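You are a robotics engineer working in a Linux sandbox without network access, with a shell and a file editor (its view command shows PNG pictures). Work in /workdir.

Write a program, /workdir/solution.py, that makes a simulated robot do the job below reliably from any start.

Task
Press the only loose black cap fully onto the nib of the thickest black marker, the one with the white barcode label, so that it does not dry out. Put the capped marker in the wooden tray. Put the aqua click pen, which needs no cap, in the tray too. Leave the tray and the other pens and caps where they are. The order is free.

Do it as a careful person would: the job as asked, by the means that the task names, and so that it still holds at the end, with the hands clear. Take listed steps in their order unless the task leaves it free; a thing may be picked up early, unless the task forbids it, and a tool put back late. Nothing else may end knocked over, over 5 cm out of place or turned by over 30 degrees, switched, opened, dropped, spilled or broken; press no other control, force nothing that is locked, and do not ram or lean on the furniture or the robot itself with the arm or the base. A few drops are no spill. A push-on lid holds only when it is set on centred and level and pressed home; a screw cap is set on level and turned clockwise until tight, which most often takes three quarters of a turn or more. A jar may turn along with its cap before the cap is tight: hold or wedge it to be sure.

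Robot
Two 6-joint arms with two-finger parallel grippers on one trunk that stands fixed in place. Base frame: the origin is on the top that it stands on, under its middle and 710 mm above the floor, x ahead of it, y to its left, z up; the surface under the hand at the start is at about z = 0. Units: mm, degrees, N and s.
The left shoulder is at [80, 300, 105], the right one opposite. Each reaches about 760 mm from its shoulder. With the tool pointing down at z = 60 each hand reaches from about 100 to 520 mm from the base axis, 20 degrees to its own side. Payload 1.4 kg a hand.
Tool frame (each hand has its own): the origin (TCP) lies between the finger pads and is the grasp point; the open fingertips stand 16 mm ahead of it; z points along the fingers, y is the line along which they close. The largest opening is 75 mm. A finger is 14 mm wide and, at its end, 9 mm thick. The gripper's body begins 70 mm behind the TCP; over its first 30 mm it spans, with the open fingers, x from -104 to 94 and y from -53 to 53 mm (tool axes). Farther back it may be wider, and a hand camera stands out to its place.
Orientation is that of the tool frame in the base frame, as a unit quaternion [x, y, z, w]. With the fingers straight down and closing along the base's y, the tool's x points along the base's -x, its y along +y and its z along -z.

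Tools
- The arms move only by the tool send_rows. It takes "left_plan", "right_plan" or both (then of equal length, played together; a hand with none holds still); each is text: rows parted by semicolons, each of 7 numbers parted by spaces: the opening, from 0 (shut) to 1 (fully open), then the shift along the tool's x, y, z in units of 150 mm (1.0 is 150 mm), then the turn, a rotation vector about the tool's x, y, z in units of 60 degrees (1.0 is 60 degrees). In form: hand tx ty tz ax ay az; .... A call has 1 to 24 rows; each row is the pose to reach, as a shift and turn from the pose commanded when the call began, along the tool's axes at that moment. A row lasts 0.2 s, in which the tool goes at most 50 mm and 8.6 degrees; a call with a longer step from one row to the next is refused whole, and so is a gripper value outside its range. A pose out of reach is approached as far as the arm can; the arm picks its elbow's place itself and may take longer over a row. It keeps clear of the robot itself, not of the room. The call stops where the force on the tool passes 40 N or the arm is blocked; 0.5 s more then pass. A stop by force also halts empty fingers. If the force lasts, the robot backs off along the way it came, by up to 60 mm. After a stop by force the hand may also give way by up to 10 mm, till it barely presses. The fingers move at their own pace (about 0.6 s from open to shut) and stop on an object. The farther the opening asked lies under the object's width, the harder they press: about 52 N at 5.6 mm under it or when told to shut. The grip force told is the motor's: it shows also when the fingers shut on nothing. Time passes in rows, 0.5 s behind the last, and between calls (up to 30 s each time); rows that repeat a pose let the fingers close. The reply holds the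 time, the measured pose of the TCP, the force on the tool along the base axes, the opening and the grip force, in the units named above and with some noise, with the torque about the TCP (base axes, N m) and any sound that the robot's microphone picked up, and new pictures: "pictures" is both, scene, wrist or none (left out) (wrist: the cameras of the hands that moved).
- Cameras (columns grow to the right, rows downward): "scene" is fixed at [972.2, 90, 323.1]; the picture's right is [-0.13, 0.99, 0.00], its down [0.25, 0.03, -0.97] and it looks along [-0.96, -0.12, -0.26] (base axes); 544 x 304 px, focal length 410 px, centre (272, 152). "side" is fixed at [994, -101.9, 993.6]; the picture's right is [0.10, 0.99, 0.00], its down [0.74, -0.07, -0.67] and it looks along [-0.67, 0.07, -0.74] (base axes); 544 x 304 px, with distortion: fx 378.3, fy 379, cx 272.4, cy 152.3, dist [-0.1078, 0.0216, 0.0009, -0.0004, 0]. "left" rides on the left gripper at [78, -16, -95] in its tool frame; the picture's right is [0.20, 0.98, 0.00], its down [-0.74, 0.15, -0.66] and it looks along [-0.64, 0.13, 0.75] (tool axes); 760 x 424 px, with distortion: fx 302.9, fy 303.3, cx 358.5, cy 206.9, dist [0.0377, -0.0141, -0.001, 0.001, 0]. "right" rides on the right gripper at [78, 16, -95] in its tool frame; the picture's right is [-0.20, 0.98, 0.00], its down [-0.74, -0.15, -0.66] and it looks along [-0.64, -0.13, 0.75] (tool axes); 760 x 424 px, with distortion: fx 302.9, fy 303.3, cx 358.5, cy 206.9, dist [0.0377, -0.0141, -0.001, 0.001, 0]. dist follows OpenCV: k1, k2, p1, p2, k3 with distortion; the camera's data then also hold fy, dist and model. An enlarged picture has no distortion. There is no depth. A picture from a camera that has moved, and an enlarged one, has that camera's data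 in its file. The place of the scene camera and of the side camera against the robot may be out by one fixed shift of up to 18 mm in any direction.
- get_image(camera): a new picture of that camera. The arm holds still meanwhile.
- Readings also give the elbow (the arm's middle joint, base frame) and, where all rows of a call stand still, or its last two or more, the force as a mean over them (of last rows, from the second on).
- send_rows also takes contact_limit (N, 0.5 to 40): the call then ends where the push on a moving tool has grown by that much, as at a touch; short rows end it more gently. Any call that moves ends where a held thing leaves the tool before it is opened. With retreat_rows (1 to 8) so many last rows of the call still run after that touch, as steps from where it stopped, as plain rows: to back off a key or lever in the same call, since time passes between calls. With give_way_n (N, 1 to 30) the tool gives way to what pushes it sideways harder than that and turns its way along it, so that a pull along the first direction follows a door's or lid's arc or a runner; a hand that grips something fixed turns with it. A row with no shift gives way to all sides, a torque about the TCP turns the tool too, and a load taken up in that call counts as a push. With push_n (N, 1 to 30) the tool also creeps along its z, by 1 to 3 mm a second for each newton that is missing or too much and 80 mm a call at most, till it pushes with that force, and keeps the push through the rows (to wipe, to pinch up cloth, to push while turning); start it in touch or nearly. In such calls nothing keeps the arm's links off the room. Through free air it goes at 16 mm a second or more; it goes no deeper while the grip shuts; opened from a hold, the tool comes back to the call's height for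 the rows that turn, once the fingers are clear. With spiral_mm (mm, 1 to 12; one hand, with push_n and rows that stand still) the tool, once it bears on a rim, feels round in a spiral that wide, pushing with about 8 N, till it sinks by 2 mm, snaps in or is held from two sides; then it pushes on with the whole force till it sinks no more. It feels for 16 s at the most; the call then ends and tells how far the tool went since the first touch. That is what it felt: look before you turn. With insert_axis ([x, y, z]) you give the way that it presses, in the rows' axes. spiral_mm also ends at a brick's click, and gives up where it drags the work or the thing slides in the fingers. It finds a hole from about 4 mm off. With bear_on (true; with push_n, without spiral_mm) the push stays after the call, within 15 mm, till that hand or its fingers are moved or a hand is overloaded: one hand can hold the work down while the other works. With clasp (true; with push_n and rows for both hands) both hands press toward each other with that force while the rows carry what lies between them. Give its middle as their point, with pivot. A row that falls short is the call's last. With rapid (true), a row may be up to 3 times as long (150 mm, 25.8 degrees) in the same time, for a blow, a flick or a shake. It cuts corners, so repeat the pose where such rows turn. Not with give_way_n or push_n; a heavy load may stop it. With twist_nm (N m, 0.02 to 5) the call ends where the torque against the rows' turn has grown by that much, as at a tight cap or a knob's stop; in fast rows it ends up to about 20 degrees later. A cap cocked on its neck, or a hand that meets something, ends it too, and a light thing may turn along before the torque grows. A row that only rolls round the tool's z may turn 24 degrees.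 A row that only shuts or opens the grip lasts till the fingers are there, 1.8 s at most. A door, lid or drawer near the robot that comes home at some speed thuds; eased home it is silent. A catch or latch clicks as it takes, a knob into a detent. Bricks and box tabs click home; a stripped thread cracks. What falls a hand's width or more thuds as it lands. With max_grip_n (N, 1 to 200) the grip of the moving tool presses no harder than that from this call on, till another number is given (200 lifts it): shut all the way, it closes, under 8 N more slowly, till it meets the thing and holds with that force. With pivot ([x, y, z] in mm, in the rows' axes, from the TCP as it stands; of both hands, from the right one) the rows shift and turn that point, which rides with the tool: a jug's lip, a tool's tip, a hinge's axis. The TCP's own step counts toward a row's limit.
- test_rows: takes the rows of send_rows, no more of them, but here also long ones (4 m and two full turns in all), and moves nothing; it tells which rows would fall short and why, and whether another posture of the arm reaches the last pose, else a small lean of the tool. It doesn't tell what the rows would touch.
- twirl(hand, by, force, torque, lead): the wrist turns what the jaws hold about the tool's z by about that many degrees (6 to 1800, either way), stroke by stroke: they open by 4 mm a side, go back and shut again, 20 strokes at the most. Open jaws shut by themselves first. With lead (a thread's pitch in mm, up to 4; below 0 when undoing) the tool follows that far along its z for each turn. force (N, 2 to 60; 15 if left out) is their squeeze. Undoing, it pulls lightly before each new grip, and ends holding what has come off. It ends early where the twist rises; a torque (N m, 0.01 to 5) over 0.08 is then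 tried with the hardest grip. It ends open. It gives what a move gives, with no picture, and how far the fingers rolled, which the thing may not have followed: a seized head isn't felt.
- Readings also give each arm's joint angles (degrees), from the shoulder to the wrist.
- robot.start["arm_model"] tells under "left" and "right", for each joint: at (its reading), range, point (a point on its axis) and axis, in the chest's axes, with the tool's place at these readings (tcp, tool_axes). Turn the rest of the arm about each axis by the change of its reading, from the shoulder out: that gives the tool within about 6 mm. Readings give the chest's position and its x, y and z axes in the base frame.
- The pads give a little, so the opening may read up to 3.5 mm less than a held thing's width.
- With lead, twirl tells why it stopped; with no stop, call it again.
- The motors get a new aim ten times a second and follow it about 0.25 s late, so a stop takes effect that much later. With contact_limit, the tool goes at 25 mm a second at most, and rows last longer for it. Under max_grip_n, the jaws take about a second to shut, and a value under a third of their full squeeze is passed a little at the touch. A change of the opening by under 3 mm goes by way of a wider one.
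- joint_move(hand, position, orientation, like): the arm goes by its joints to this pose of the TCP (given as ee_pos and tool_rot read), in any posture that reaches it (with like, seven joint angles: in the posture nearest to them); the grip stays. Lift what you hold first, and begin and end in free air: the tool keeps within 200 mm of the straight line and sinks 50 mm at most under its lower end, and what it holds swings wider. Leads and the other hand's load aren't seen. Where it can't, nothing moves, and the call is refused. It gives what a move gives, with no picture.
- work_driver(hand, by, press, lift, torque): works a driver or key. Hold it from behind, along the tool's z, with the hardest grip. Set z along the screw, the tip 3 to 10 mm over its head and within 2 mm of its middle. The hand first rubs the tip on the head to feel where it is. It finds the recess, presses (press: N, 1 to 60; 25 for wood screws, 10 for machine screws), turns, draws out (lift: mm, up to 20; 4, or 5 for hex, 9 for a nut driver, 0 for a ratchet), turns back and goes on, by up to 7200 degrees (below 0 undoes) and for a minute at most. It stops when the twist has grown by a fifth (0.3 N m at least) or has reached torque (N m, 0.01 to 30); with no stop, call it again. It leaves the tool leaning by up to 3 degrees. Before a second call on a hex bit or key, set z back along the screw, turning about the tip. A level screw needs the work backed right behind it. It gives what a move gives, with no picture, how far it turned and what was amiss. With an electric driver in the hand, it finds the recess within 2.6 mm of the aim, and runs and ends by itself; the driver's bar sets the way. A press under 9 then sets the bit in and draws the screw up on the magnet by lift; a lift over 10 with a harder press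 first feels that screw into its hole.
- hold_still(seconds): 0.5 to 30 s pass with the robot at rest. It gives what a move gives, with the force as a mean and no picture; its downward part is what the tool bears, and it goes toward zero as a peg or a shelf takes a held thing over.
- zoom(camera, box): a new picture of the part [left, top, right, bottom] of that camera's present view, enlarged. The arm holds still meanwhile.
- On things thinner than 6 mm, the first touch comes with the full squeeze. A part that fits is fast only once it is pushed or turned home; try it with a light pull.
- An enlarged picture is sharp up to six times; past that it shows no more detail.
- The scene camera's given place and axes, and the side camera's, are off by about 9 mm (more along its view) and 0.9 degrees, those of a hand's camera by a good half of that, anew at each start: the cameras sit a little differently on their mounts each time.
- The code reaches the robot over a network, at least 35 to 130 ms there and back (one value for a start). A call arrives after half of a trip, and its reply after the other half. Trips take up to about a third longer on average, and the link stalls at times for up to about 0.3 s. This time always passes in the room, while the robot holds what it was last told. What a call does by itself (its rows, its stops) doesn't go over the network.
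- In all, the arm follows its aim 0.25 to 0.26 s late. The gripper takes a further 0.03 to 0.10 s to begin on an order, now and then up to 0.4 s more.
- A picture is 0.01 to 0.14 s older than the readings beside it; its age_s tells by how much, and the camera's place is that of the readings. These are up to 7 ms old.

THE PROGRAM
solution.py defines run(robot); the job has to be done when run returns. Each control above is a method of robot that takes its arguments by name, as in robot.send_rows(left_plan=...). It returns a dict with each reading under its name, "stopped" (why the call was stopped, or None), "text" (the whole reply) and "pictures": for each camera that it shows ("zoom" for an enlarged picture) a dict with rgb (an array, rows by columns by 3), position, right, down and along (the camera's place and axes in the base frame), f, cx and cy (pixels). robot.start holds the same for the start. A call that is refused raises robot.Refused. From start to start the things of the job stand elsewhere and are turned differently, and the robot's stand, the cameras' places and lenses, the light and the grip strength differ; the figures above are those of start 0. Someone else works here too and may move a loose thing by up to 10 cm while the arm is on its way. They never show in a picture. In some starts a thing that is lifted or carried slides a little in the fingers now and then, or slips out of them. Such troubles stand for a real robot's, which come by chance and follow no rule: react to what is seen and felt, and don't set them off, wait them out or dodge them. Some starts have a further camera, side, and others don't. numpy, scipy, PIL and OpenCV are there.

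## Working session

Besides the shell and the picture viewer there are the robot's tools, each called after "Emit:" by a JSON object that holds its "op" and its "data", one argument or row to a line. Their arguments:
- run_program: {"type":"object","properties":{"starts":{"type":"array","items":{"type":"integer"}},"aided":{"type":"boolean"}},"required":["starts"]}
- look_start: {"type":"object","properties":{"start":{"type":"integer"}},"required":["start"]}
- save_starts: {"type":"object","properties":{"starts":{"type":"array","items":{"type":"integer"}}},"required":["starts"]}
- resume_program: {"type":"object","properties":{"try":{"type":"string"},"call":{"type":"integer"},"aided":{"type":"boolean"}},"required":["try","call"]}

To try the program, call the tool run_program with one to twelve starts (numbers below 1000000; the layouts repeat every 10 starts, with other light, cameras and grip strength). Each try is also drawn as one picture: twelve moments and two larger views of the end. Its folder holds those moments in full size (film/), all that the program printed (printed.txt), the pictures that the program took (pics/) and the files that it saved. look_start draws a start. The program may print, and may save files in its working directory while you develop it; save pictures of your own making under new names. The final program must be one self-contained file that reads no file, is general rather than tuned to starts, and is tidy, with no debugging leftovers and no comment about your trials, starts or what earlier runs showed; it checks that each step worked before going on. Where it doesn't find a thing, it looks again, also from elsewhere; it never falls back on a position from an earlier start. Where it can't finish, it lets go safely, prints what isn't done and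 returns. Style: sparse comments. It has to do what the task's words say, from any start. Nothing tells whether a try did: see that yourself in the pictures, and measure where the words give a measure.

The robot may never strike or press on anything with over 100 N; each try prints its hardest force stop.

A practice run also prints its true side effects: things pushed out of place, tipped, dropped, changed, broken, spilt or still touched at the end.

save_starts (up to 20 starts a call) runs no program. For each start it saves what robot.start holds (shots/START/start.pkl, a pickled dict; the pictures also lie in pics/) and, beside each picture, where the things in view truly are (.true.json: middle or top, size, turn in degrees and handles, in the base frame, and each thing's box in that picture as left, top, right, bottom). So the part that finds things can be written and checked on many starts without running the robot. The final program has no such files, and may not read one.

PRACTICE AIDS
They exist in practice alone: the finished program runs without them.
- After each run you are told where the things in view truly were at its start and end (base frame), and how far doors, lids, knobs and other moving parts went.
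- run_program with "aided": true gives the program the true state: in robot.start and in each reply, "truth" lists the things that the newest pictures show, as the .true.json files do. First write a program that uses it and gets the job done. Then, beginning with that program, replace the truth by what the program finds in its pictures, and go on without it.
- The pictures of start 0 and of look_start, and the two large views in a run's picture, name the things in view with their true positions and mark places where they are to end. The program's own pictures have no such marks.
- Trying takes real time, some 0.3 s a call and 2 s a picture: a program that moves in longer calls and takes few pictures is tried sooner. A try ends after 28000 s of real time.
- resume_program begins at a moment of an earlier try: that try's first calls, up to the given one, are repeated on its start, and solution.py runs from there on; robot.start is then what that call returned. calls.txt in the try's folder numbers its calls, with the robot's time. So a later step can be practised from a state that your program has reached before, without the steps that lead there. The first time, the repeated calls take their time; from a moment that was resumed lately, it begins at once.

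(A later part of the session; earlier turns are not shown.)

```bash
cd /workdir && cat src/p3.py
```

```text
class Eyes:
    """The hand cameras, calibrated on the fingertips, and a map of where the table is bare."""

    MAP_CENTRE, MAP_HALF, MAP_STEP = (320, 0), 240, 4

    def __init__(self, rig):
        self.rig = rig
        self.lens, self.white, self.mounts = {}, {}, {hand: [] for hand in HANDS}
        self.bare = np.zeros([2 * self.MAP_HALF // self.MAP_STEP + 1] * 2, np.uint8)

    def look(self, hand, axis=None, span=None, margin=10, show_held=False):
        """A picture from a hand; with axis, enlarged on that span of its stations."""
        rig = self.rig
        p, R = rig.pose(hand)
        picture = rig.picture(hand, None if axis is None else self.box(hand, axis.to_tool(p, R), span, margin))
        if hand not in self.lens:
            self.lens[hand] = lens = View(picture, R.T @ (picture['position'] - p))
            lens.axes = lens.axes @ R
            colour = np.median((lens.rgb[:140] + 1) / (lens.grey[:140, :, None] + 1), (0, 1))
            self.white[hand] = colour / colour.mean()
        lens, mounts = self.lens[hand], self.mounts[hand]
        view = View(picture, p + R @ lens.position, self.white[hand])
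        if axis is None and rig.gap(hand) > 70 and len(mounts) < 5:
            error = mount_error(view, p, R, rig.gap(hand))
            if error is not None:
                mounts.append(lens.position + error)
                lens.position = np.median(mounts, 0)
                view.position = p + R @ lens.position
        for side in (1, -1):
            view.hide(finger_corners(p, R, rig.gap(hand), side), 1.5)
        view.hide(p + np.array([(x, y, z) for x, z in ((5, -55), (-90, -50), (5, -80)) for y in (-70, 70)]) @ R.T)
        if not show_held:
            feet = [(*arm.base[:2], z, 26) for arm in rig.arms.values() for z in (35, 60, 85)]
            view.hide_spheres(np.vstack([rig.spheres(OTHER[hand]), TRUNK_SPHERES, feet]))
            for holder in HANDS:
                if rig.held[holder]:
                    ends = rig.held_axis(holder).at(np.array([-8, rig.held[holder][0].length + 8]))
                    view.hide(np.vstack([circle(end, ends[1] - ends[0], 12, 8) for end in ends]))
        if axis is None and p[2] > 90:
            _, clutter, seen = view.plan(view.clutter(), self.MAP_CENTRE, self.MAP_HALF, 4, self.MAP_STEP)
            self.bare[seen] = clutter[seen] < .08
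        return view

    def box(self, hand, axis, span, margin):
        lens = self.lens[hand]
        size = np.array(lens.grey.shape[::-1]) - 1
        uv = lens.project((axis.at(np.array(span))[:, None] + margin * np.vstack([np.eye(3), -np.eye(3)])).reshape(-1, 3))
        low, high = np.clip(uv.min(0), 0, size), np.clip(uv.max(0), 0, size)
        half = size / 2 * max(((high - low) / size).max(), .2)
        middle = np.clip((low + high) / 2, half, size - half)
        return np.r_[middle - half, middle + half]

    def cells(self, points):
        cells = np.round((points[..., :2] - self.MAP_CENTRE + self.MAP_HALF) / self.MAP_STEP).astype(int)
        return np.clip(cells, 0, len(self.bare) - 1)

    def mark(self, thing, axis, bare):
        ends = self.cells(axis.at(np.array([0, thing.length])))[:, ::-1]
        cv2.line(self.bare, *map(tuple, ends.tolist()), int(bare), 11 if bare else 4)

    def roomiest(self, footprints, near):
        """Table points, ordered by how much bare table lies around a footprint (offsets) put there."""
        room = cv2.distanceTransform(np.pad(self.bare, 1), cv2.DIST_L2, 5)[1:-1, 1:-1] * self.MAP_STEP
        spots = np.array([(x, y, 0) for x in range(170, 451, 15) for y in range(-180, 181, 15)], float)
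        ranked = []
        for k, footprint in enumerate(footprints):
            around = room[tuple(np.moveaxis(self.cells(spots[:, None] + footprint), -1, 0))]
            score = np.minimum(around, 55).min(1) + .1 * around.mean(1) - .03 * np.linalg.norm(spots - near, axis=1)
            ranked += [(value, k, spot) for value, spot in zip(score, spots)]
        return [(k, spot) for _, k, spot in sorted(ranked, key=lambda entry: -entry[0])]


# ---------------------------------------------------------------- pressing the cap on

def pose_for(hold, axis, station, roll=0.0):
    """Tool pose that brings a held axis onto the given one."""
    R = aligned(hold.direction, axis.direction, roll)
    return axis.at(station) - R @ hold.at(station), R


def swirl():
    """A turn and a half round the unit circle, out from its middle and back."""
    return [min(1, phase / 90, (540 - phase) / 90) * heading(phase - 30)[:2] for phase in range(30, 541, 30)]


class Coupling:
    """Brings the nib (left hand) into the cap (right hand), watched by the right camera."""

    STIFFNESS = np.array([280, 280, 270, 12.5, 12.5, 12]) * 1e3  # N mm per radian

    def __init__(self, rig, eyes):
        self.rig, self.eyes = rig, eyes
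        # The marker as the right camera sees it, which takes in both arms' reading errors.
        self.nib = rig.held['left'][1]
        self.aims = None
        self.sounds_before = len(rig.sounds)

    def cap(self):
        return self.rig.held_axis('right')

    def marker(self):
        return self.nib.to_base(*self.rig.pose('left'))

    def depth(self):
        marker = self.marker()
        return (self.cap().origin - marker.origin) @ marker.direction

    def offset(self):
        marker, cap = self.marker(), self.cap()
        return norm(np.cross(marker.at(max(self.depth(), 8)) - cap.origin, cap.direction))

    def see_cap(self, view, reach):
        span = (0, 20)
        axis = slide(view, CAP, self.cap(), span, reach, (-8, 0, 8))
        axis, _, good = fit(view, CAP, axis, span, (3, 6), 1.5, .5)
        if good.mean() < .55:
            return False
        self.rig.held['right'] = CAP, axis.to_tool(*self.rig.pose('right'))
        return True

    def see_nib(self, view, reach, trust):
        """The nib's steps are much alike at other distances, so several distances are tried."""
        span, best = (0, 40), (.58, None)
        for depth in sorted(np.arange(-reach, reach + 1, 7), key=abs):
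            guess = slide(view, MARKER, self.marker(), span, reach, (-10, -5, 0, 5, 10), depth)
            axis, S, good = fit(view, MARKER, guess, span, (10, 6), 2.0, .5)
            quality = good[S < 32].sum() / max(np.sum(S < 32), 90)
            if quality > best[0]:
                best = quality, axis
            if quality > .8:
                break
        if best[1]:
            seen = best[1].to_tool(*self.rig.pose('left'))
            self.nib = Axis(trust * seen.origin + (1 - trust) * self.nib.origin,
                            unit(trust * seen.direction + (1 - trust) * self.nib.direction))
        return best[1] is not None

    def left_pose(self, line, depth, R):
        """Left tool pose, turned as little as may be from R, with the marker so deep along line."""
        R = Rot.align_vectors([line.direction], [R @ self.nib.direction])[0].as_matrix() @ R
        return line.origin - R @ self.nib.at(depth), R

    def line_up(self):
        """Servo the nib, which waits beyond the cap as the camera looks, to just before the middle of the mouth."""
        rig = self.rig
        for step in range(9):
            cap = self.cap()
            view = self.eyes.look('right', cap, (-45, 14), 14 if step else 45, show_held=True)
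            cap_seen = self.see_cap(view, 4)
            view.hide(np.vstack([circle(end, cap.direction, CAP.radius, 12) for end in self.cap().at(np.array([0, 30]))]), 1)
            if not (cap_seen and self.see_nib(view, 7 if step else 28, 1 if step < 3 else .5)):
                raise Setback('cap and nib are not seen well')
            cap = self.cap()
            if step > 1 and self.offset() < max(.8, .3 * step) and angle(self.marker().direction, -cap.direction) < 3:
                return
            if step == 0:
                self.draw_back(12)
            line = Axis(cap.origin, -cap.direction)
            rig.glide('left', *self.left_pose(line, -3 if step else -12, rig.pose('left')[1]), step=8)
        raise Setback('the nib could not be lined up')

    def draw_back(self, clear):
        """Move the marker back along itself until its tip is so far before the mouth."""
        way = self.depth() + clear
        if way > 0:
            self.rig.glide('left', self.rig.pose('left')[0] + self.marker().direction * way, step=6)

    def drive(self, steps):
        """Play (depth, force, sway, tilt) steps. The aims lead each joint by what that force bends it."""
        rig = self.rig
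        if self.aims is None:
            self.rest = {hand: (*rig.pose(hand), rig.joints(hand)) for hand in HANDS}
            self.aims = {hand: rig.pose(hand) for hand in HANDS}
            self.line = Axis(self.cap().origin, -self.cap().direction)
        across = triad(self.line.direction, self.rest['right'][1][:, 1])[:, 1:]
        paths = {hand: [] for hand in HANDS}
        for depth, force, sway, tilt in steps:
            tilted = Rot.from_rotvec(across @ tilt, degrees=True).apply(self.line.direction)
            poses = {'left': self.left_pose(Axis(self.line.origin + across @ sway, tilted), depth, self.rest['left'][1]),
                     'right': self.rest['right'][:2]}
            for hand, arm in rig.arms.items():
                q = arm.solve(*poses[hand], self.rest[hand][2])[0]
                points, axes = arm.forward(q)[2:]
                torques = np.cross(axes, self.line.origin - points) @ self.line.direction * -SIDE[hand] * force
                paths[hand].append(arm.forward(q + np.degrees(torques / self.STIFFNESS))[:2])
        origins, self.aims = self.aims, None
        rig.play(paths, origins)
        self.aims = {hand: path[-1] for hand, path in paths.items()}

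    def push(self, depths, forces):
        self.drive([(depth, force, (0, 0), (0, 0)) for depth, force in np.broadcast(depths, forces)])

    def seat(self):
        """Enter the cap; tilted and circling under a light push, the neck's step slips past the rim."""
        load = 2.0
        self.push(np.linspace(0, NECK + 3, 8), 0)
        self.push(NECK + 3, [load / 2, load])
        for attempt, radius in enumerate((5, 7, 9, 7, 10, 12, 9, 12)):
            if not 10 < self.depth() < SHOULDER + 9 or self.offset() > 9:
                raise Setback('the nib missed the cap')
            if self.depth() > SHOULDER - 1:
                return
            tilt = 4 * heading(90 * (attempt // 3))[:2]
            self.drive([(NECK + 3, load, radius * sway, tilt * norm(sway)) for sway in swirl()])
            self.push(np.linspace(NECK + 6, SHOULDER + 2, 4), load)
        raise Setback('the cap does not slide over the neck')

    def heard(self, word):
        return any(word in sound for sound in self.rig.sounds[self.sounds_before:])

    def press(self, must_snap):
        """Press harder until the cap snaps home, rocking it if it is slow to; ease off and try it with a light pull."""
        for force in range(4, 21, 2):
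            self.push(SHOULDER + 2, [force - 1, force])
            if force in (12, 16) and not self.heard('snap'):
                self.drive([(SHOULDER + 2, force, 4 * sway, 2 * sway * np.sign(14 - force)) for sway in swirl()])
            if self.heard('snap') or self.offset() > 12:
                break
        self.push(SHOULDER, np.r_[np.arange(force - 1.5, 0, -1.5), 0])
        home = self.depth()
        self.push(SHOULDER, [-1, -2, -3, -3])
        fast = self.depth() > home - 5 and not self.heard('pop') and (self.heard('snap') or not must_snap)
        self.push(self.depth(), [-2, -1, 0])
        if not fast:
            raise Setback('the cap does not hold')
```

```bash
cd /workdir && cat src/p4.py
```

```text
# ---------------------------------------------------------------- the job

# A grasp is a hand and the direction, in its tool frame, in which the thing's stations grow.
EASY_GRASPS = [(hand, pitched(sign, pitch)) for pitch in (0, 12, -15) for hand in HANDS for sign in (1, -1)]
FAR_GRASPS = [(hand, pitched(sign, pitch)) for pitch in (24, 34) for hand in HANDS for sign in (1, -1)]
STEEP_GRASPS = [(hand, pitched(sign, 41)) for hand in HANDS for sign in (1, -1)]
CAP_GRASPS = [('right', pitched(-1, pitch)) for pitch in (-15, -8, -22, 0)]
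NIB_GRASPS = [('left', pitched(1, pitch)) for pitch in (12, 22, 0)]
ROLLS = (0, 10, -10, 20, -20, 30, -30)
MIDDLE = np.array([270, -20, 0.0])
SURE = {CAP: .8, MARKER: .7, CAPPED: .7, PEN: .8, TRAY: .8}


def hold_of(thing, direction, station=None):
    """Where a thing that rests on the table comes to lie in a hand whose fingertips touch the table."""
    height = thing.length / 2 if abs(direction[2]) > .9 else thing.radius
    return Axis.through(np.array([0, 0, 16.5 - height]), direction, station or thing.grip)


def flat_distance(a, b):
    return norm((a - b)[:2])


def lies_in(tray, thing, axis):
    ends = axis.at(np.array([.1, .9]) * thing.length) - tray.at(TRAY.grip)
    inner = np.array([TRAY.length, TRAY_WIDTH]) / 2 - TRAY_WALL + 3
    return (np.abs(ends @ triad(level(tray.direction), UP)[:, [0, 2]]) < inner).all()


class Job:
    def __init__(self, robot):
        self.rig = Rig(robot)
        self.eyes = Eyes(self.rig)
        self.seen = self.rig.last_seen
        self.surveyed = self.capped = False
        self.failed_couplings = 0
        self.stowed = set()

    # ------------------------------------------------------------ looking

    def park(self, hand):
        self.rig.opening[hand] = 1.0
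        self.rig.travel(hand, *parking_pose(hand), room=15)

    def overlook(self, spot, distance, hands=HANDS, wish=None, first_roll=0):
        """Bring a free hand's camera over a spot, or as near as it gets; wish is a (hand, rotation) to try first."""
        rig = self.rig
        hands = sorted((hand for hand in hands if not rig.held[hand]), key=lambda hand: norm(rig.arms[hand].base - spot))
        if not hands:
            raise Setback('no hand is free to look')
        spot = at_height(spot, 8)
        for _ in range(25):
            options = [(*wish, 0)] if wish and wish[0] in hands else []
            options += [(hand, aligned(pitched(1, pitch), turn(UP, roll) @ level(rig.arms[hand].base - spot)), aside)
                        for pitch, aside, hand, roll in product((0, 14), (0, 60, -60, 120, -120, 160, -160), hands, (first_roll, 0, 40, -40, 80, -80))]
            for hand, R, aside in options:
                p = spot - R @ [-22, aside, distance]
                if p[0] > 80 and rig.arms[hand].ease(p, R) > 10:
                    rig.opening[hand] = 1.0
                    rig.travel(hand, p, R)
                    return hand
            spot = spot + 30 * level([300, 170 * SIDE[hands[0]] + .1, 0] - spot)
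        raise Setback('no place to look from')

    def survey(self):
        """Calibrate the cameras, map the table and note where each thing seems to lie."""
        rig, best = self.rig, {}
        for hand in HANDS:
            rig.rise(hand, 148)
        for hand in HANDS:
            self.park(hand)
        for hand in HANDS:
            for k, (x, y) in enumerate([(330, 130), (170, 170), (200, 20), (330, 260), (400, 60), (260, 100)]):
                if k > 2 and len(self.eyes.mounts[hand]) > 2:
                    break
                spot = np.array([x, y * SIDE[hand], 0.0])
                self.overlook(spot, 142, [hand])
                view = self.eyes.look(hand)
                for thing in (CAP, MARKER, PEN, TRAY):
                    if best.get(thing, 0) < .9:
                        for quality, axis in sightings(view, thing, spot, 240)[:1]:
                            if quality > best.get(thing, .45):
                                best[thing], self.seen[thing] = quality, axis
            self.park(hand)
        self.surveyed = True

    def examine(self, thing, axis, grasps):
        """Look closely at a lead, following it if it has moved. Returns the thing's axis, or None."""
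        doubts = 0
        for _ in range(6):
            spot = axis.at(thing.length / 2)
            grasp = None if doubts or thing is TRAY else next(self.ways_to_take(thing, axis, grasps), None)
            wish = grasp and (grasp[0], aligned(grasp[1].direction, axis.settled(0).direction, grasp[2]))
            if wish and angle(wish[1][:, 2], -UP) > 18:
                wish = None
            hand = self.overlook(spot, 142 if thing is TRAY else 105, wish=wish, first_roll=-40 * doubts)
            view = self.eyes.look(hand)
            found = sightings(view, thing, spot, 135)
            if not found or found[0][0] < .4:
                return None
            quality, axis = found[0]
            if flat_distance(axis.at(thing.length / 2), spot) > 40:
                continue
            if thing.black:
                quality, axis = best_match(self.eyes.look(hand, axis, (0, thing.length), 20), thing, axis, 8, True)
                if axis.upright():
                    quality, axis = match(view, thing, axis, 2)
            if quality > SURE[thing]:
                self.seen[thing] = axis = axis.settled(thing.grip)
                return axis
            doubts += 1
            if doubts > 1 or quality < .35:
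                break
        return None

    def find(self, thing, grasps=()):
        """Search the table, beginning where the thing was last seen."""
        origin, tried = MIDDLE, []
        if thing in self.seen:
            origin = self.seen[thing].at(thing.grip)
            axis = self.examine(thing, self.seen[thing], grasps)
            if axis:
                return axis
        unseen = np.array([(x, y, 8.0) for x in range(80, 561, 40) for y in range(-400, 401, 40)])
        reach = np.min([np.linalg.norm(unseen - arm.base, axis=1) for arm in self.rig.arms.values()], 0)
        unseen = np.array(sorted(unseen[(reach > 45) & (reach < 560)], key=lambda spot: flat_distance(spot, origin)))
        while len(unseen):
            spot = unseen[0]
            view = self.eyes.look(self.overlook(spot, 142))
            unseen = unseen[1:][~view.covers(unseen[1:], 25)]
            for quality, lead in sightings(view, thing, spot, 240)[:2]:
                place = lead.at(thing.length / 2)
                if quality > .45 and (quality > .85 or all(flat_distance(place, other) > 40 for other in tried)):
                    tried.append(place)
                    axis = self.examine(thing, lead, grasps)
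                    if axis:
                        return axis
        raise NotFound(thing)

    # ------------------------------------------------------------ picking up and putting down

    def reaches(self, hand, hold, axis, station, roll=0, margin=10):
        """Whether the hand can come down to bring a held axis onto the given one."""
        arm = self.rig.arms[hand]
        p, R = pose_for(hold, axis.settled(station), station, roll)
        return arm.ease(p, R) > margin and arm.ease(at_height(p, CARRY_HEIGHT), R) > margin / 3

    def ways_to_take(self, thing, axis, wanted):
        """Yields (hand, hold, roll): the wanted grasps first, then the easy ones of a free hand, and so on."""
        spare = sorted(EASY_GRASPS + FAR_GRASPS, key=lambda grasp: bool(self.rig.held[grasp[0]]))
        middle, ends = [thing.grip], [s for s in (36, thing.length - 30, 24, thing.length - 16) if 15 < s < thing.length - 15]
        tiers = [(wanted, middle, [0], 10), (wanted, middle, [0], 5), (spare, middle, [0], 10),
                 (spare + STEEP_GRASPS, ends, [0], 8), (spare, middle, ROLLS, 4), (spare + STEEP_GRASPS, ends, ROLLS[:3], 4)]
        if axis.upright():
            tiers = [([(hand, -UP * np.sign(axis.direction[2])) for hand in HANDS], middle, (0, 40, -40, 80, -80), 10)]
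        for grasps, stations, rolls, margin in tiers:
            for roll, (hand, direction), station in product(rolls, grasps, stations):
                hold = hold_of(thing, direction, station)
                if self.reaches(hand, hold, axis, thing.grip, roll, margin):
                    yield hand, hold, roll

    def look_down(self, hand, thing, axis, reach):
        """The thing's axis seen from just above it, or None if it is no longer there."""
        if thing.black:
            view = self.eyes.look(hand, None if axis.upright() else axis, (0, thing.length), reach + 8)
            quality, seen = match(view, thing, axis, reach)
            return seen.settled(thing.grip) if quality > .55 else None
        for quality, seen in sightings(self.eyes.look(hand), thing, axis.at(thing.grip), 80):
            if quality > .7 and flat_distance(seen.at(thing.grip), axis.at(thing.grip)) < 40:
                return seen if seen.direction @ axis.direction > 0 else seen.flipped(thing.length)
        return None

    def pick(self, thing, hand, hold, roll):
        """Take the thing from where it was last seen; returns whether it is held."""
        rig, axis = self.rig, self.seen[thing]
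        overhang = max(*hold.at(np.array([0, thing.length]))[:, 0] - 46, 0)
        for step, rise in enumerate((36, 20, 20, 20, 20)):
            p, R = pose_for(hold, axis, thing.grip, roll)
            p = p + rise * UP + overhang * level(R[:, 0])
            rig.opening[hand] = (2 * thing.radius + (20 if step else 36)) / FULL_OPENING
            (rig.glide if step else rig.travel)(hand, p, R)
            before, axis = axis, self.look_down(hand, thing, axis, 12 if step else 24)
            if axis is None:
                rig.rise(hand, CARRY_HEIGHT)
                return False
            self.seen[thing] = axis
            if step and flat_distance(axis.at(thing.grip), before.at(thing.grip)) < 4:
                break
        p, R = pose_for(hold, axis, thing.grip, roll)
        rig.glide(hand, p + 12 * UP, R, step=8)
        if flat_distance(rig.pose(hand)[0], p) < 7 and rig.touch_down(hand, p[2]) < (8 if thing.black else 16):
            rig.grip(hand, 0)
            if -5 < rig.gap(hand) - 2 * thing.radius < (3.5 if thing is CAP else 1.2):
                rig.held[hand] = thing, hold
                self.eyes.mark(thing, axis, bare=True)
                rig.rise(hand, CARRY_HEIGHT)
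                return True
            rig.grip(hand, 2 * thing.radius + 20)
        rig.rise(hand, CARRY_HEIGHT)
        return False

    def lower(self, hand, p):
        rig = self.rig
        rig.glide(hand, p + 22 * UP, step=12)
        return rig.touch_down(hand, p[2])

    def let_go(self, hand):
        rig = self.rig
        self.eyes.mark(rig.held[hand][0], rig.held_axis(hand), bare=False)
        rig.forget_hold(hand)
        rig.grip(hand, rig.gap(hand) + 13)
        rig.rise(hand, CARRY_HEIGHT)

    def lay_aside(self, hand, grasps=()):
        """Lay the held thing on bare table, where one of the given grasps can take it."""
        rig = self.rig
        thing, hold = rig.held[hand]
        if hold.upright():
            # Set down leaning, it settles on its side.
            hold = hold_of(thing, pitched(-np.sign(hold.direction[2]), 34))
            rig.held[hand] = thing, hold
        azimuths = range(0, 360, 20)
        stations = np.linspace(0, thing.length, 7) - thing.grip
        ranked = self.eyes.roomiest([np.outer(stations, heading(azimuth)) for azimuth in azimuths], rig.pose(hand)[0])
        for k, spot in ranked[:3000:3]:
            axis = Axis.through(at_height(spot, thing.radius), heading(azimuths[k]), thing.grip)
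            if self.reaches(hand, hold, axis, thing.grip, margin=16) and (not grasps or any(
                    self.reaches(taker, hold_of(thing, direction), axis, thing.grip, margin=26) for taker, direction in grasps[:2])):
                p, R = pose_for(hold, axis, thing.grip)
                rig.travel(hand, at_height(p, CARRY_HEIGHT), R)
                self.lower(hand, p)
                return self.let_go(hand)
        raise Setback(f'no bare place for the {thing.name}')

    def fetch(self, thing, wanted):
        """Get the thing into one of the wanted grasps, if need be by way of a better place. Returns the hand."""
        rig, misses = self.rig, []
        for _ in range(9):
            axis = self.find(thing, wanted)
            misses = [place for place in misses if flat_distance(place, axis.at(thing.grip)) < 30]
            ways = list(islice(self.ways_to_take(thing, axis, wanted), len(misses) + 1))
            if not ways:
                raise Setback(f'the {thing.name} lies out of reach')
            hand, hold, roll = ways[len(misses) % len(ways)]
            if rig.held[hand]:
                self.lay_aside(hand)
            if not self.pick(thing, hand, hold, roll):
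                misses.append(axis.at(thing.grip))
            elif roll == 0 and any(hand == taker and np.allclose(hold.origin, hold_of(thing, way).origin) for taker, way in wanted):
                return hand
            else:
                self.lay_aside(hand, wanted)
        raise Setback(f'the {thing.name} could not be picked up')

    # ------------------------------------------------------------ capping

    def capping_line(self, attempt):
        """A level line from the cap's mouth along the marker, over bare table as the right camera sees it."""
        rig = self.rig
        direction = heading((160, 150, 170)[attempt % 3])
        line = Axis(np.array([0, 0, CARRY_HEIGHT]), direction)
        cap_hold, marker_hold = rig.held['right'][1], rig.held['left'][1]
        p, R = pose_for(cap_hold, line.flipped(0), 0, 45)
        camera = p + R @ self.eyes.lens['right'].position
        watched = line.at(np.linspace(-15, 45, 5))
        backdrop = camera + (watched - camera) * camera[2] / (camera[2] - line.origin[2])
        for _, spot in self.eyes.roomiest([np.vstack([backdrop, line.at(np.linspace(-35, 90, 6))])], MIDDLE):
            there = line.moved(spot)
            if (rig.arms['right'].ease(*pose_for(cap_hold, there.flipped(0), 0, 45)) > 22
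                    and all(rig.arms['left'].ease(*pose_for(marker_hold, there, depth, 45)) > 22 for depth in (-15, SHOULDER))):
                return there
        raise Setback('no place to put the cap on')

    def put_cap_on(self, attempt):
        rig = self.rig
        for _ in range(2):
            for hand, thing, grasps in (('left', MARKER, NIB_GRASPS), ('right', CAP, CAP_GRASPS)):
                if not rig.held[hand]:
                    self.fetch(thing, grasps)
        if not (rig.held['left'] and rig.held['right']):
            raise Setback('marker and cap could not both be picked up')
        line = self.capping_line(attempt)
        coupling = Coupling(rig, self.eyes)
        p, R = pose_for(rig.held['left'][1], line, 6, 45)
        aside = p + 80 * level(np.cross(line.direction, UP)) + 30 * line.direction
        rig.travel('left', aside, R)
        rig.travel('right', *pose_for(rig.held['right'][1], line.flipped(0), 0, 45), room=15)
        if not coupling.see_cap(self.eyes.look('right', coupling.cap(), (0, 25), 20, show_held=True), 12):
            self.lay_aside('right', CAP_GRASPS)
            raise Setback('the cap is not held well')
        rig.glide('right', *pose_for(rig.held['right'][1], line.flipped(0), 0, 45))
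        try:
            rig.glide('left', p + 40 * np.cross(line.direction, rig.pose('right')[1][:, 1]), R, step=12)
            coupling.line_up()
            coupling.seat()
            coupling.press(must_snap=self.failed_couplings < 3)
        except Setback:
            coupling.draw_back(20)
            rig.glide('left', aside, R, step=12)
            self.failed_couplings += 1
            if self.failed_couplings % 2 == 0:
                self.empty_hands()
            raise
        self.capped = True
        hold = rig.held['left'][1]
        rig.held = {'left': (CAPPED, Axis.through(hold.at(SHOULDER), hold.direction, CAP.length)), 'right': None}
        rig.grip('right', 42)
        p, R = rig.pose('right')
        rig.glide('right', p - 55 * R[:, 2], step=10)
        self.park('right')

    # ------------------------------------------------------------ the tray

    def berths(self, thing, tray, lane):
        """The two ways round that the thing can lie along the tray."""
        middle = at_height(tray.at(TRAY.grip), tray.at(TRAY.grip)[2] - TRAY.radius + 4 + thing.radius) + lane
        return [Axis.through(middle, sign * level(tray.direction), thing.length / 2) for sign in (1, -1)]

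    def berth_for(self, hand, hold, thing, tray, lane, rolls, margin):
        for roll in rolls:
            for berth in self.berths(thing, tray, lane):
                if self.reaches(hand, hold, berth, thing.grip, roll, margin):
                    return berth, roll
        return None

    def lane(self, thing, tray):
        """Offset from the tray's middle line, away from what already lies in it."""
        across = np.cross(UP, level(tray.direction))
        for other in self.stowed - {thing}:
            return across * np.copysign(21, across @ (tray.at(TRAY.grip) - self.seen[other].at(other.grip)))
        return across * np.copysign(15, across @ (MIDDLE - tray.at(TRAY.grip)))

    def stow(self, thing):
        rig = self.rig
        tray = self.find(TRAY)
        lane = self.lane(thing, tray)
        for choice, rolls, margin in ((EASY_GRASPS, [0], 14), (EASY_GRASPS + FAR_GRASPS, [0], 8), (FAR_GRASPS, ROLLS, 4)):
            grasps = [(hand, direction) for hand, direction in choice
                      if self.berth_for(hand, hold_of(thing, direction), thing, tray, lane, rolls, margin)]
            if grasps:
                break
        else:
            raise Setback('the tray is out of reach')
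        hand = next((hand for hand in HANDS if rig.held[hand]), None)
        if hand and not self.berth_for(hand, rig.held[hand][1], thing, tray, lane, rolls, margin):
            self.lay_aside(hand, grasps)
            hand = None
        if not hand and lies_in(tray, thing, self.find(thing, grasps)):
            return
        hand = hand or self.fetch(thing, grasps)
        hold, low = rig.held[hand][1], False
        for _ in range(7):
            berth = self.berth_for(hand, hold, thing, tray, lane, ROLLS, 2)
            if berth is None:
                raise Setback('the tray has moved out of reach')
            p, R = pose_for(hold, berth[0], thing.grip, berth[1])
            if low:
                rig.glide(hand, at_height(p, rig.pose(hand)[0][2]), R, step=15)
                rig.glide(hand, p + 32 * UP, step=15)
            else:
                # Shifted towards the camera's side, so that one end of the tray shows.
                above = [at_height(p, CARRY_HEIGHT + 6) + shift * level(R[:, 0]) for shift in (60, 40, 0)]
                rig.travel(hand, next((p for p in above if rig.arms[hand].ease(p, R) > 5), above[-1]), R)
            found = sightings(self.eyes.look(hand), TRAY, tray.at(TRAY.grip), 120)
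            if not found or found[0][0] < .6:
                rig.rise(hand, CARRY_HEIGHT)
                raise Setback('the tray is not where it was')
            moved = flat_distance(found[0][1].at(TRAY.grip), tray.at(TRAY.grip))
            turned = 90 - abs(90 - angle(found[0][1].direction, tray.direction))
            tray = found[0][1] if found[0][1].direction @ tray.direction > 0 else found[0][1].flipped(TRAY.length)
            across = np.cross(UP, level(tray.direction))
            self.seen[TRAY], lane = tray, across * np.copysign(norm(lane), across @ lane)
            still = moved < 14 and turned < 8
            if low and still:
                berth = self.berth_for(hand, hold, thing, tray, lane, [berth[1]], 0) or berth
                p = pose_for(hold, berth[0], thing.grip, berth[1])[0]
                rig.glide(hand, p + 32 * UP)
                if self.lower(hand, p) < 13:
                    return self.let_go(hand)
                still = False
            low = still
        raise Setback(f'the {thing.name} could not be laid in the tray')

    def check_tray(self, things):
        """Note which of the things are seen lying wholly inside the tray."""
        self.stowed = set()
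        tray = self.find(TRAY)
        middle, across = tray.at(TRAY.grip), np.cross(UP, level(tray.direction))
        hand = min(HANDS, key=lambda hand: norm(self.rig.arms[hand].base - middle))
        across *= np.copysign(1, across @ (self.rig.arms[hand].base - middle))
        for roll in (0, 60, -60):
            wish = hand, aligned(pitched(1, 0), turn(UP, roll) @ across)
            view = self.eyes.look(self.overlook(middle, 125, [hand], wish, roll))
            for (_, tray), thing in product(sightings(view, TRAY, middle, 60), things - self.stowed):
                for quality, axis in sightings(view, thing, middle, 75)[:1]:
                    if thing.black and quality < SURE[thing]:
                        quality, axis = best_match(self.eyes.look(hand, axis, (0, thing.length), 20), thing, axis, 8)
                    if quality > SURE[thing] - .08 and lies_in(tray, thing, axis):
                        self.stowed.add(thing)
                        self.seen[thing] = axis.settled(thing.grip)
            if self.stowed == things:
                break

    # ------------------------------------------------------------ the whole

    def work(self, attempt):
        if not self.surveyed:
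            self.survey()
        if not self.capped:
            self.put_cap_on(attempt)
        wanted = [CAPPED, PEN]
        for thing in sorted(wanted, key=lambda thing: not any(held and held[0] is thing for held in self.rig.held.values())):
            if thing not in self.stowed:
                self.stow(thing)
                self.check_tray(self.stowed | {thing})
        if self.stowed != set(wanted):
            raise Setback('not both things are seen in the tray')

    def empty_hands(self):
        for hand in HANDS:
            if self.rig.held[hand]:
                self.lay_aside(hand)

    def recover(self, setback):
        rig = self.rig
        for hand in HANDS:
            if not rig.held[hand] and rig.gap(hand) < 15:
                rig.grip(hand, 40)
            rig.rise(hand, CARRY_HEIGHT)
        if isinstance(setback, NotFound):
            self.empty_hands()
            if setback.thing is CAPPED:
                self.find(MARKER)
                self.capped = False

    def finish(self):
        """Put down what is still held and take the hands away."""
        for _ in range(4):
            try:
                self.empty_hands()
                for hand in HANDS:
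                    self.park(hand)
                return
            except (Setback, self.rig.robot.Refused) as setback:
                print('Setback:', setback)


def run(robot):
    job, setback = Job(robot), None
    for attempt in range(14):
        try:
            if setback:
                job.recover(setback)
            job.work(attempt)
            break
        except (Setback, robot.Refused) as error:
            setback = error
            print('Setback:', error)
    job.finish()
    undone = ['the marker is not capped'] * (not job.capped)
    undone += [f'the {thing.name} is not in the tray' for thing in (CAPPED, PEN) if thing not in job.stowed]
    print('Not done: ' + '; '.join(undone) if undone else 'Done: the capped marker and the aqua pen lie in the tray.')
```

```bash
cd /workdir && cat build.sh dev.py tr.sh && sh build.sh && ls runs | tail -8
```

```text
cd /workdir; cat src/p?.py > main.py; cat main.py dev.py > solution.py; python3 -c "import solution"; wc -l main.py
import pickle,os,time,traceback,functools
np.set_printoptions(precision=1,suppress=True,linewidth=180)
LOG=[]; STACK=[]; RIG=[]; LINES=[]; NCALL=[0]
_print=print
def say(*a):
    t=RIG[0].state['t'] if RIG else 0
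    LINES.append('%5.0f c%-3d p%-3d '%(t,NCALL[0],len(LOG))+' '*len(STACK)+' '.join(map(str,a)))
def print(*a): say('!!',*a); _print(*a)
def fmt(x):
    if isinstance(x,Thing): return x.name
    if isinstance(x,Axis): return 'Ax(%s az%.0f el%.0f)'%(x.origin.round().astype(int),np.degrees(np.arctan2(x.direction[1],x.direction[0])),np.degrees(np.arcsin(x.direction[2])))
    if isinstance(x,float): return '%.2f'%x
    if isinstance(x,np.ndarray): return str(x.round(2))
    if isinstance(x,(list,tuple,set)): return '['+' '.join(map(fmt,x))+']' if len(x)<4 else '..'
    if isinstance(x,View): return ''
    return str(x)
def trace(owner,name,enter=False,post=None):
    f=getattr(owner,name) if owner else globals()[name]
    @functools.wraps(f)
    def g(*a,**k):
        args=' '.join(fmt(x) for x in (a[1:] if owner else a))
        if enter: say('>',name,args)
        STACK.append(name)
        try: r=f(*a,**k)
        finally: STACK.pop()
        if post: 
            m=post(a,r)
            if m: say(name,m)
        elif not enter or r is not None: say(name,'' if enter else args,'->',fmt(r))
        return r
    if owner: setattr(owner,name,g)
    else: globals()[name]=g
_picture=Rig.picture
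def picture(self,hand,box=None):
    p=_picture(self,hand,box); NCALL[0]+=1
    st={k:v for k,v in self.state.items() if k not in('pictures','arm_model','text')}
    LOG.append(dict(hand=hand,box=box,state=st,cam={k:v for k,v in p.items() if k!='rgb'},jpg=cv2.imencode('.png',np.asarray(p['rgb']))[1],tag='/'.join(STACK),held={h:v and (v[0].name,v[1].origin,v[1].direction) for h,v in self.held.items()}))
    return p
Rig.picture=picture
_note=Rig.note
def note(self,reply):
    NCALL[0]+=1
    if not RIG: RIG.append(self)
    if NCALL[0]>560: raise RuntimeError('call budget of the trial')
    ex=[l[:150] for l in reply['text'].split('\n') if l and not any(l.startswith(k) for k in('t:','left_','right_','chest','left joints','right joints')) and 'by as much as was asked' not in l]
    if ex: say('TEXT',ex)
    _note(self,reply)
Rig.note=note
if 'Job' in globals():
    for n in('survey','find','pick','lay_aside','put_cap_on','stow','recover','finish'): trace(Job,n,True)
    trace(Job,'examine',post=lambda a,r:a[1].name+' '+fmt(r)); trace(Job,'look_down',post=lambda a,r:fmt(r)); trace(Job,'capping_line')
    trace(Job,'check_tray',True,post=lambda a,r:fmt(a[0].stowed))
    trace(None,'sightings',post=lambda a,r:a[1].name+' '+fmt(r[:1]))
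    trace(None,'match',post=lambda a,r:'' if 'sightings' in STACK else fmt(r))
    trace(Rig,'touch_down',post=lambda a,r:'%.1f z=%.1f F=%s'%(r,a[0].pose(a[1])[0][2],a[0].state[a[1]+'_wrist_force']))
    trace(Rig,'glide',post=lambda a,r:'touch_down' in STACK and '%s z=%.1f F=%s'%(r,a[0].pose(a[1])[0][2],a[0].state[a[1]+'_wrist_force']))
    trace(Rig,'grip',post=lambda a,r:'%s %.0f gap %.1f f %.0f'%(a[1],a[2],a[0].gap(a[1]),a[0].state[a[1]+'_grip_force']))
    trace(Coupling,'see_cap',post=lambda a,r:'%s %s'%(r,fmt(a[0].rig.held['right'][1])))
    def cp(c):
        R=c.rig.pose('right')[1]; m=c.marker(); cap=c.cap(); d=c.depth(); o=m.at(max(d,8))-cap.origin; o-=cap.direction*(o@cap.direction)
        return 'depth %.1f off %s ang %.1f'%(d,R.T@o,angle(m.direction,-cap.direction))
    trace(Coupling,'see_nib',post=lambda a,r:'%s %s'%(r,cp(a[0])))
    def dr(a,r):
        c=a[0]; S=c.rig.state
        if os.path.exists('/workdir/PICS'): c.eyes.look('right',c.cap(),(-45,14),14,show_held=True)
        return 'to %.0f F%.1f: %s Fm %.1f %.1f gaps %.1f %.1f'%(*a[1][-1][:2],cp(c),np.dot(S['left_wrist_force'],c.line.direction),np.dot(S['right_wrist_force'],c.line.direction),S['left_finger_gap'],S['right_finger_gap'])
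    trace(Coupling,'drive',post=dr)
_run=run
def run(robot):
    if 'arm_model' not in robot.start: robot.start['arm_model']=pickle.load(open('/workdir/shots/2/start.pkl','rb'))['arm_model']
    try: _run(robot)
    except Exception: say(traceback.format_exc()); raise
    finally:
        pickle.dump((LOG,robot.start['arm_model']),open('log.pkl','wb')); open('trace.txt','w').write('\n'.join(LINES)+'\n')
#!/bin/sh
# tr.sh run grep-pattern [first last]
grep -v -E ' (sightings|match) ' runs/$1*/trace.txt | grep -E "${2:-.}" | cut -c1-${W:-150} | sed -n "${3:-1},${4:-60}p"
1497 main.py
015_start27
015_start28
015_start29
016_start23
016_start24
016_start27
016_start33
017_start33
```

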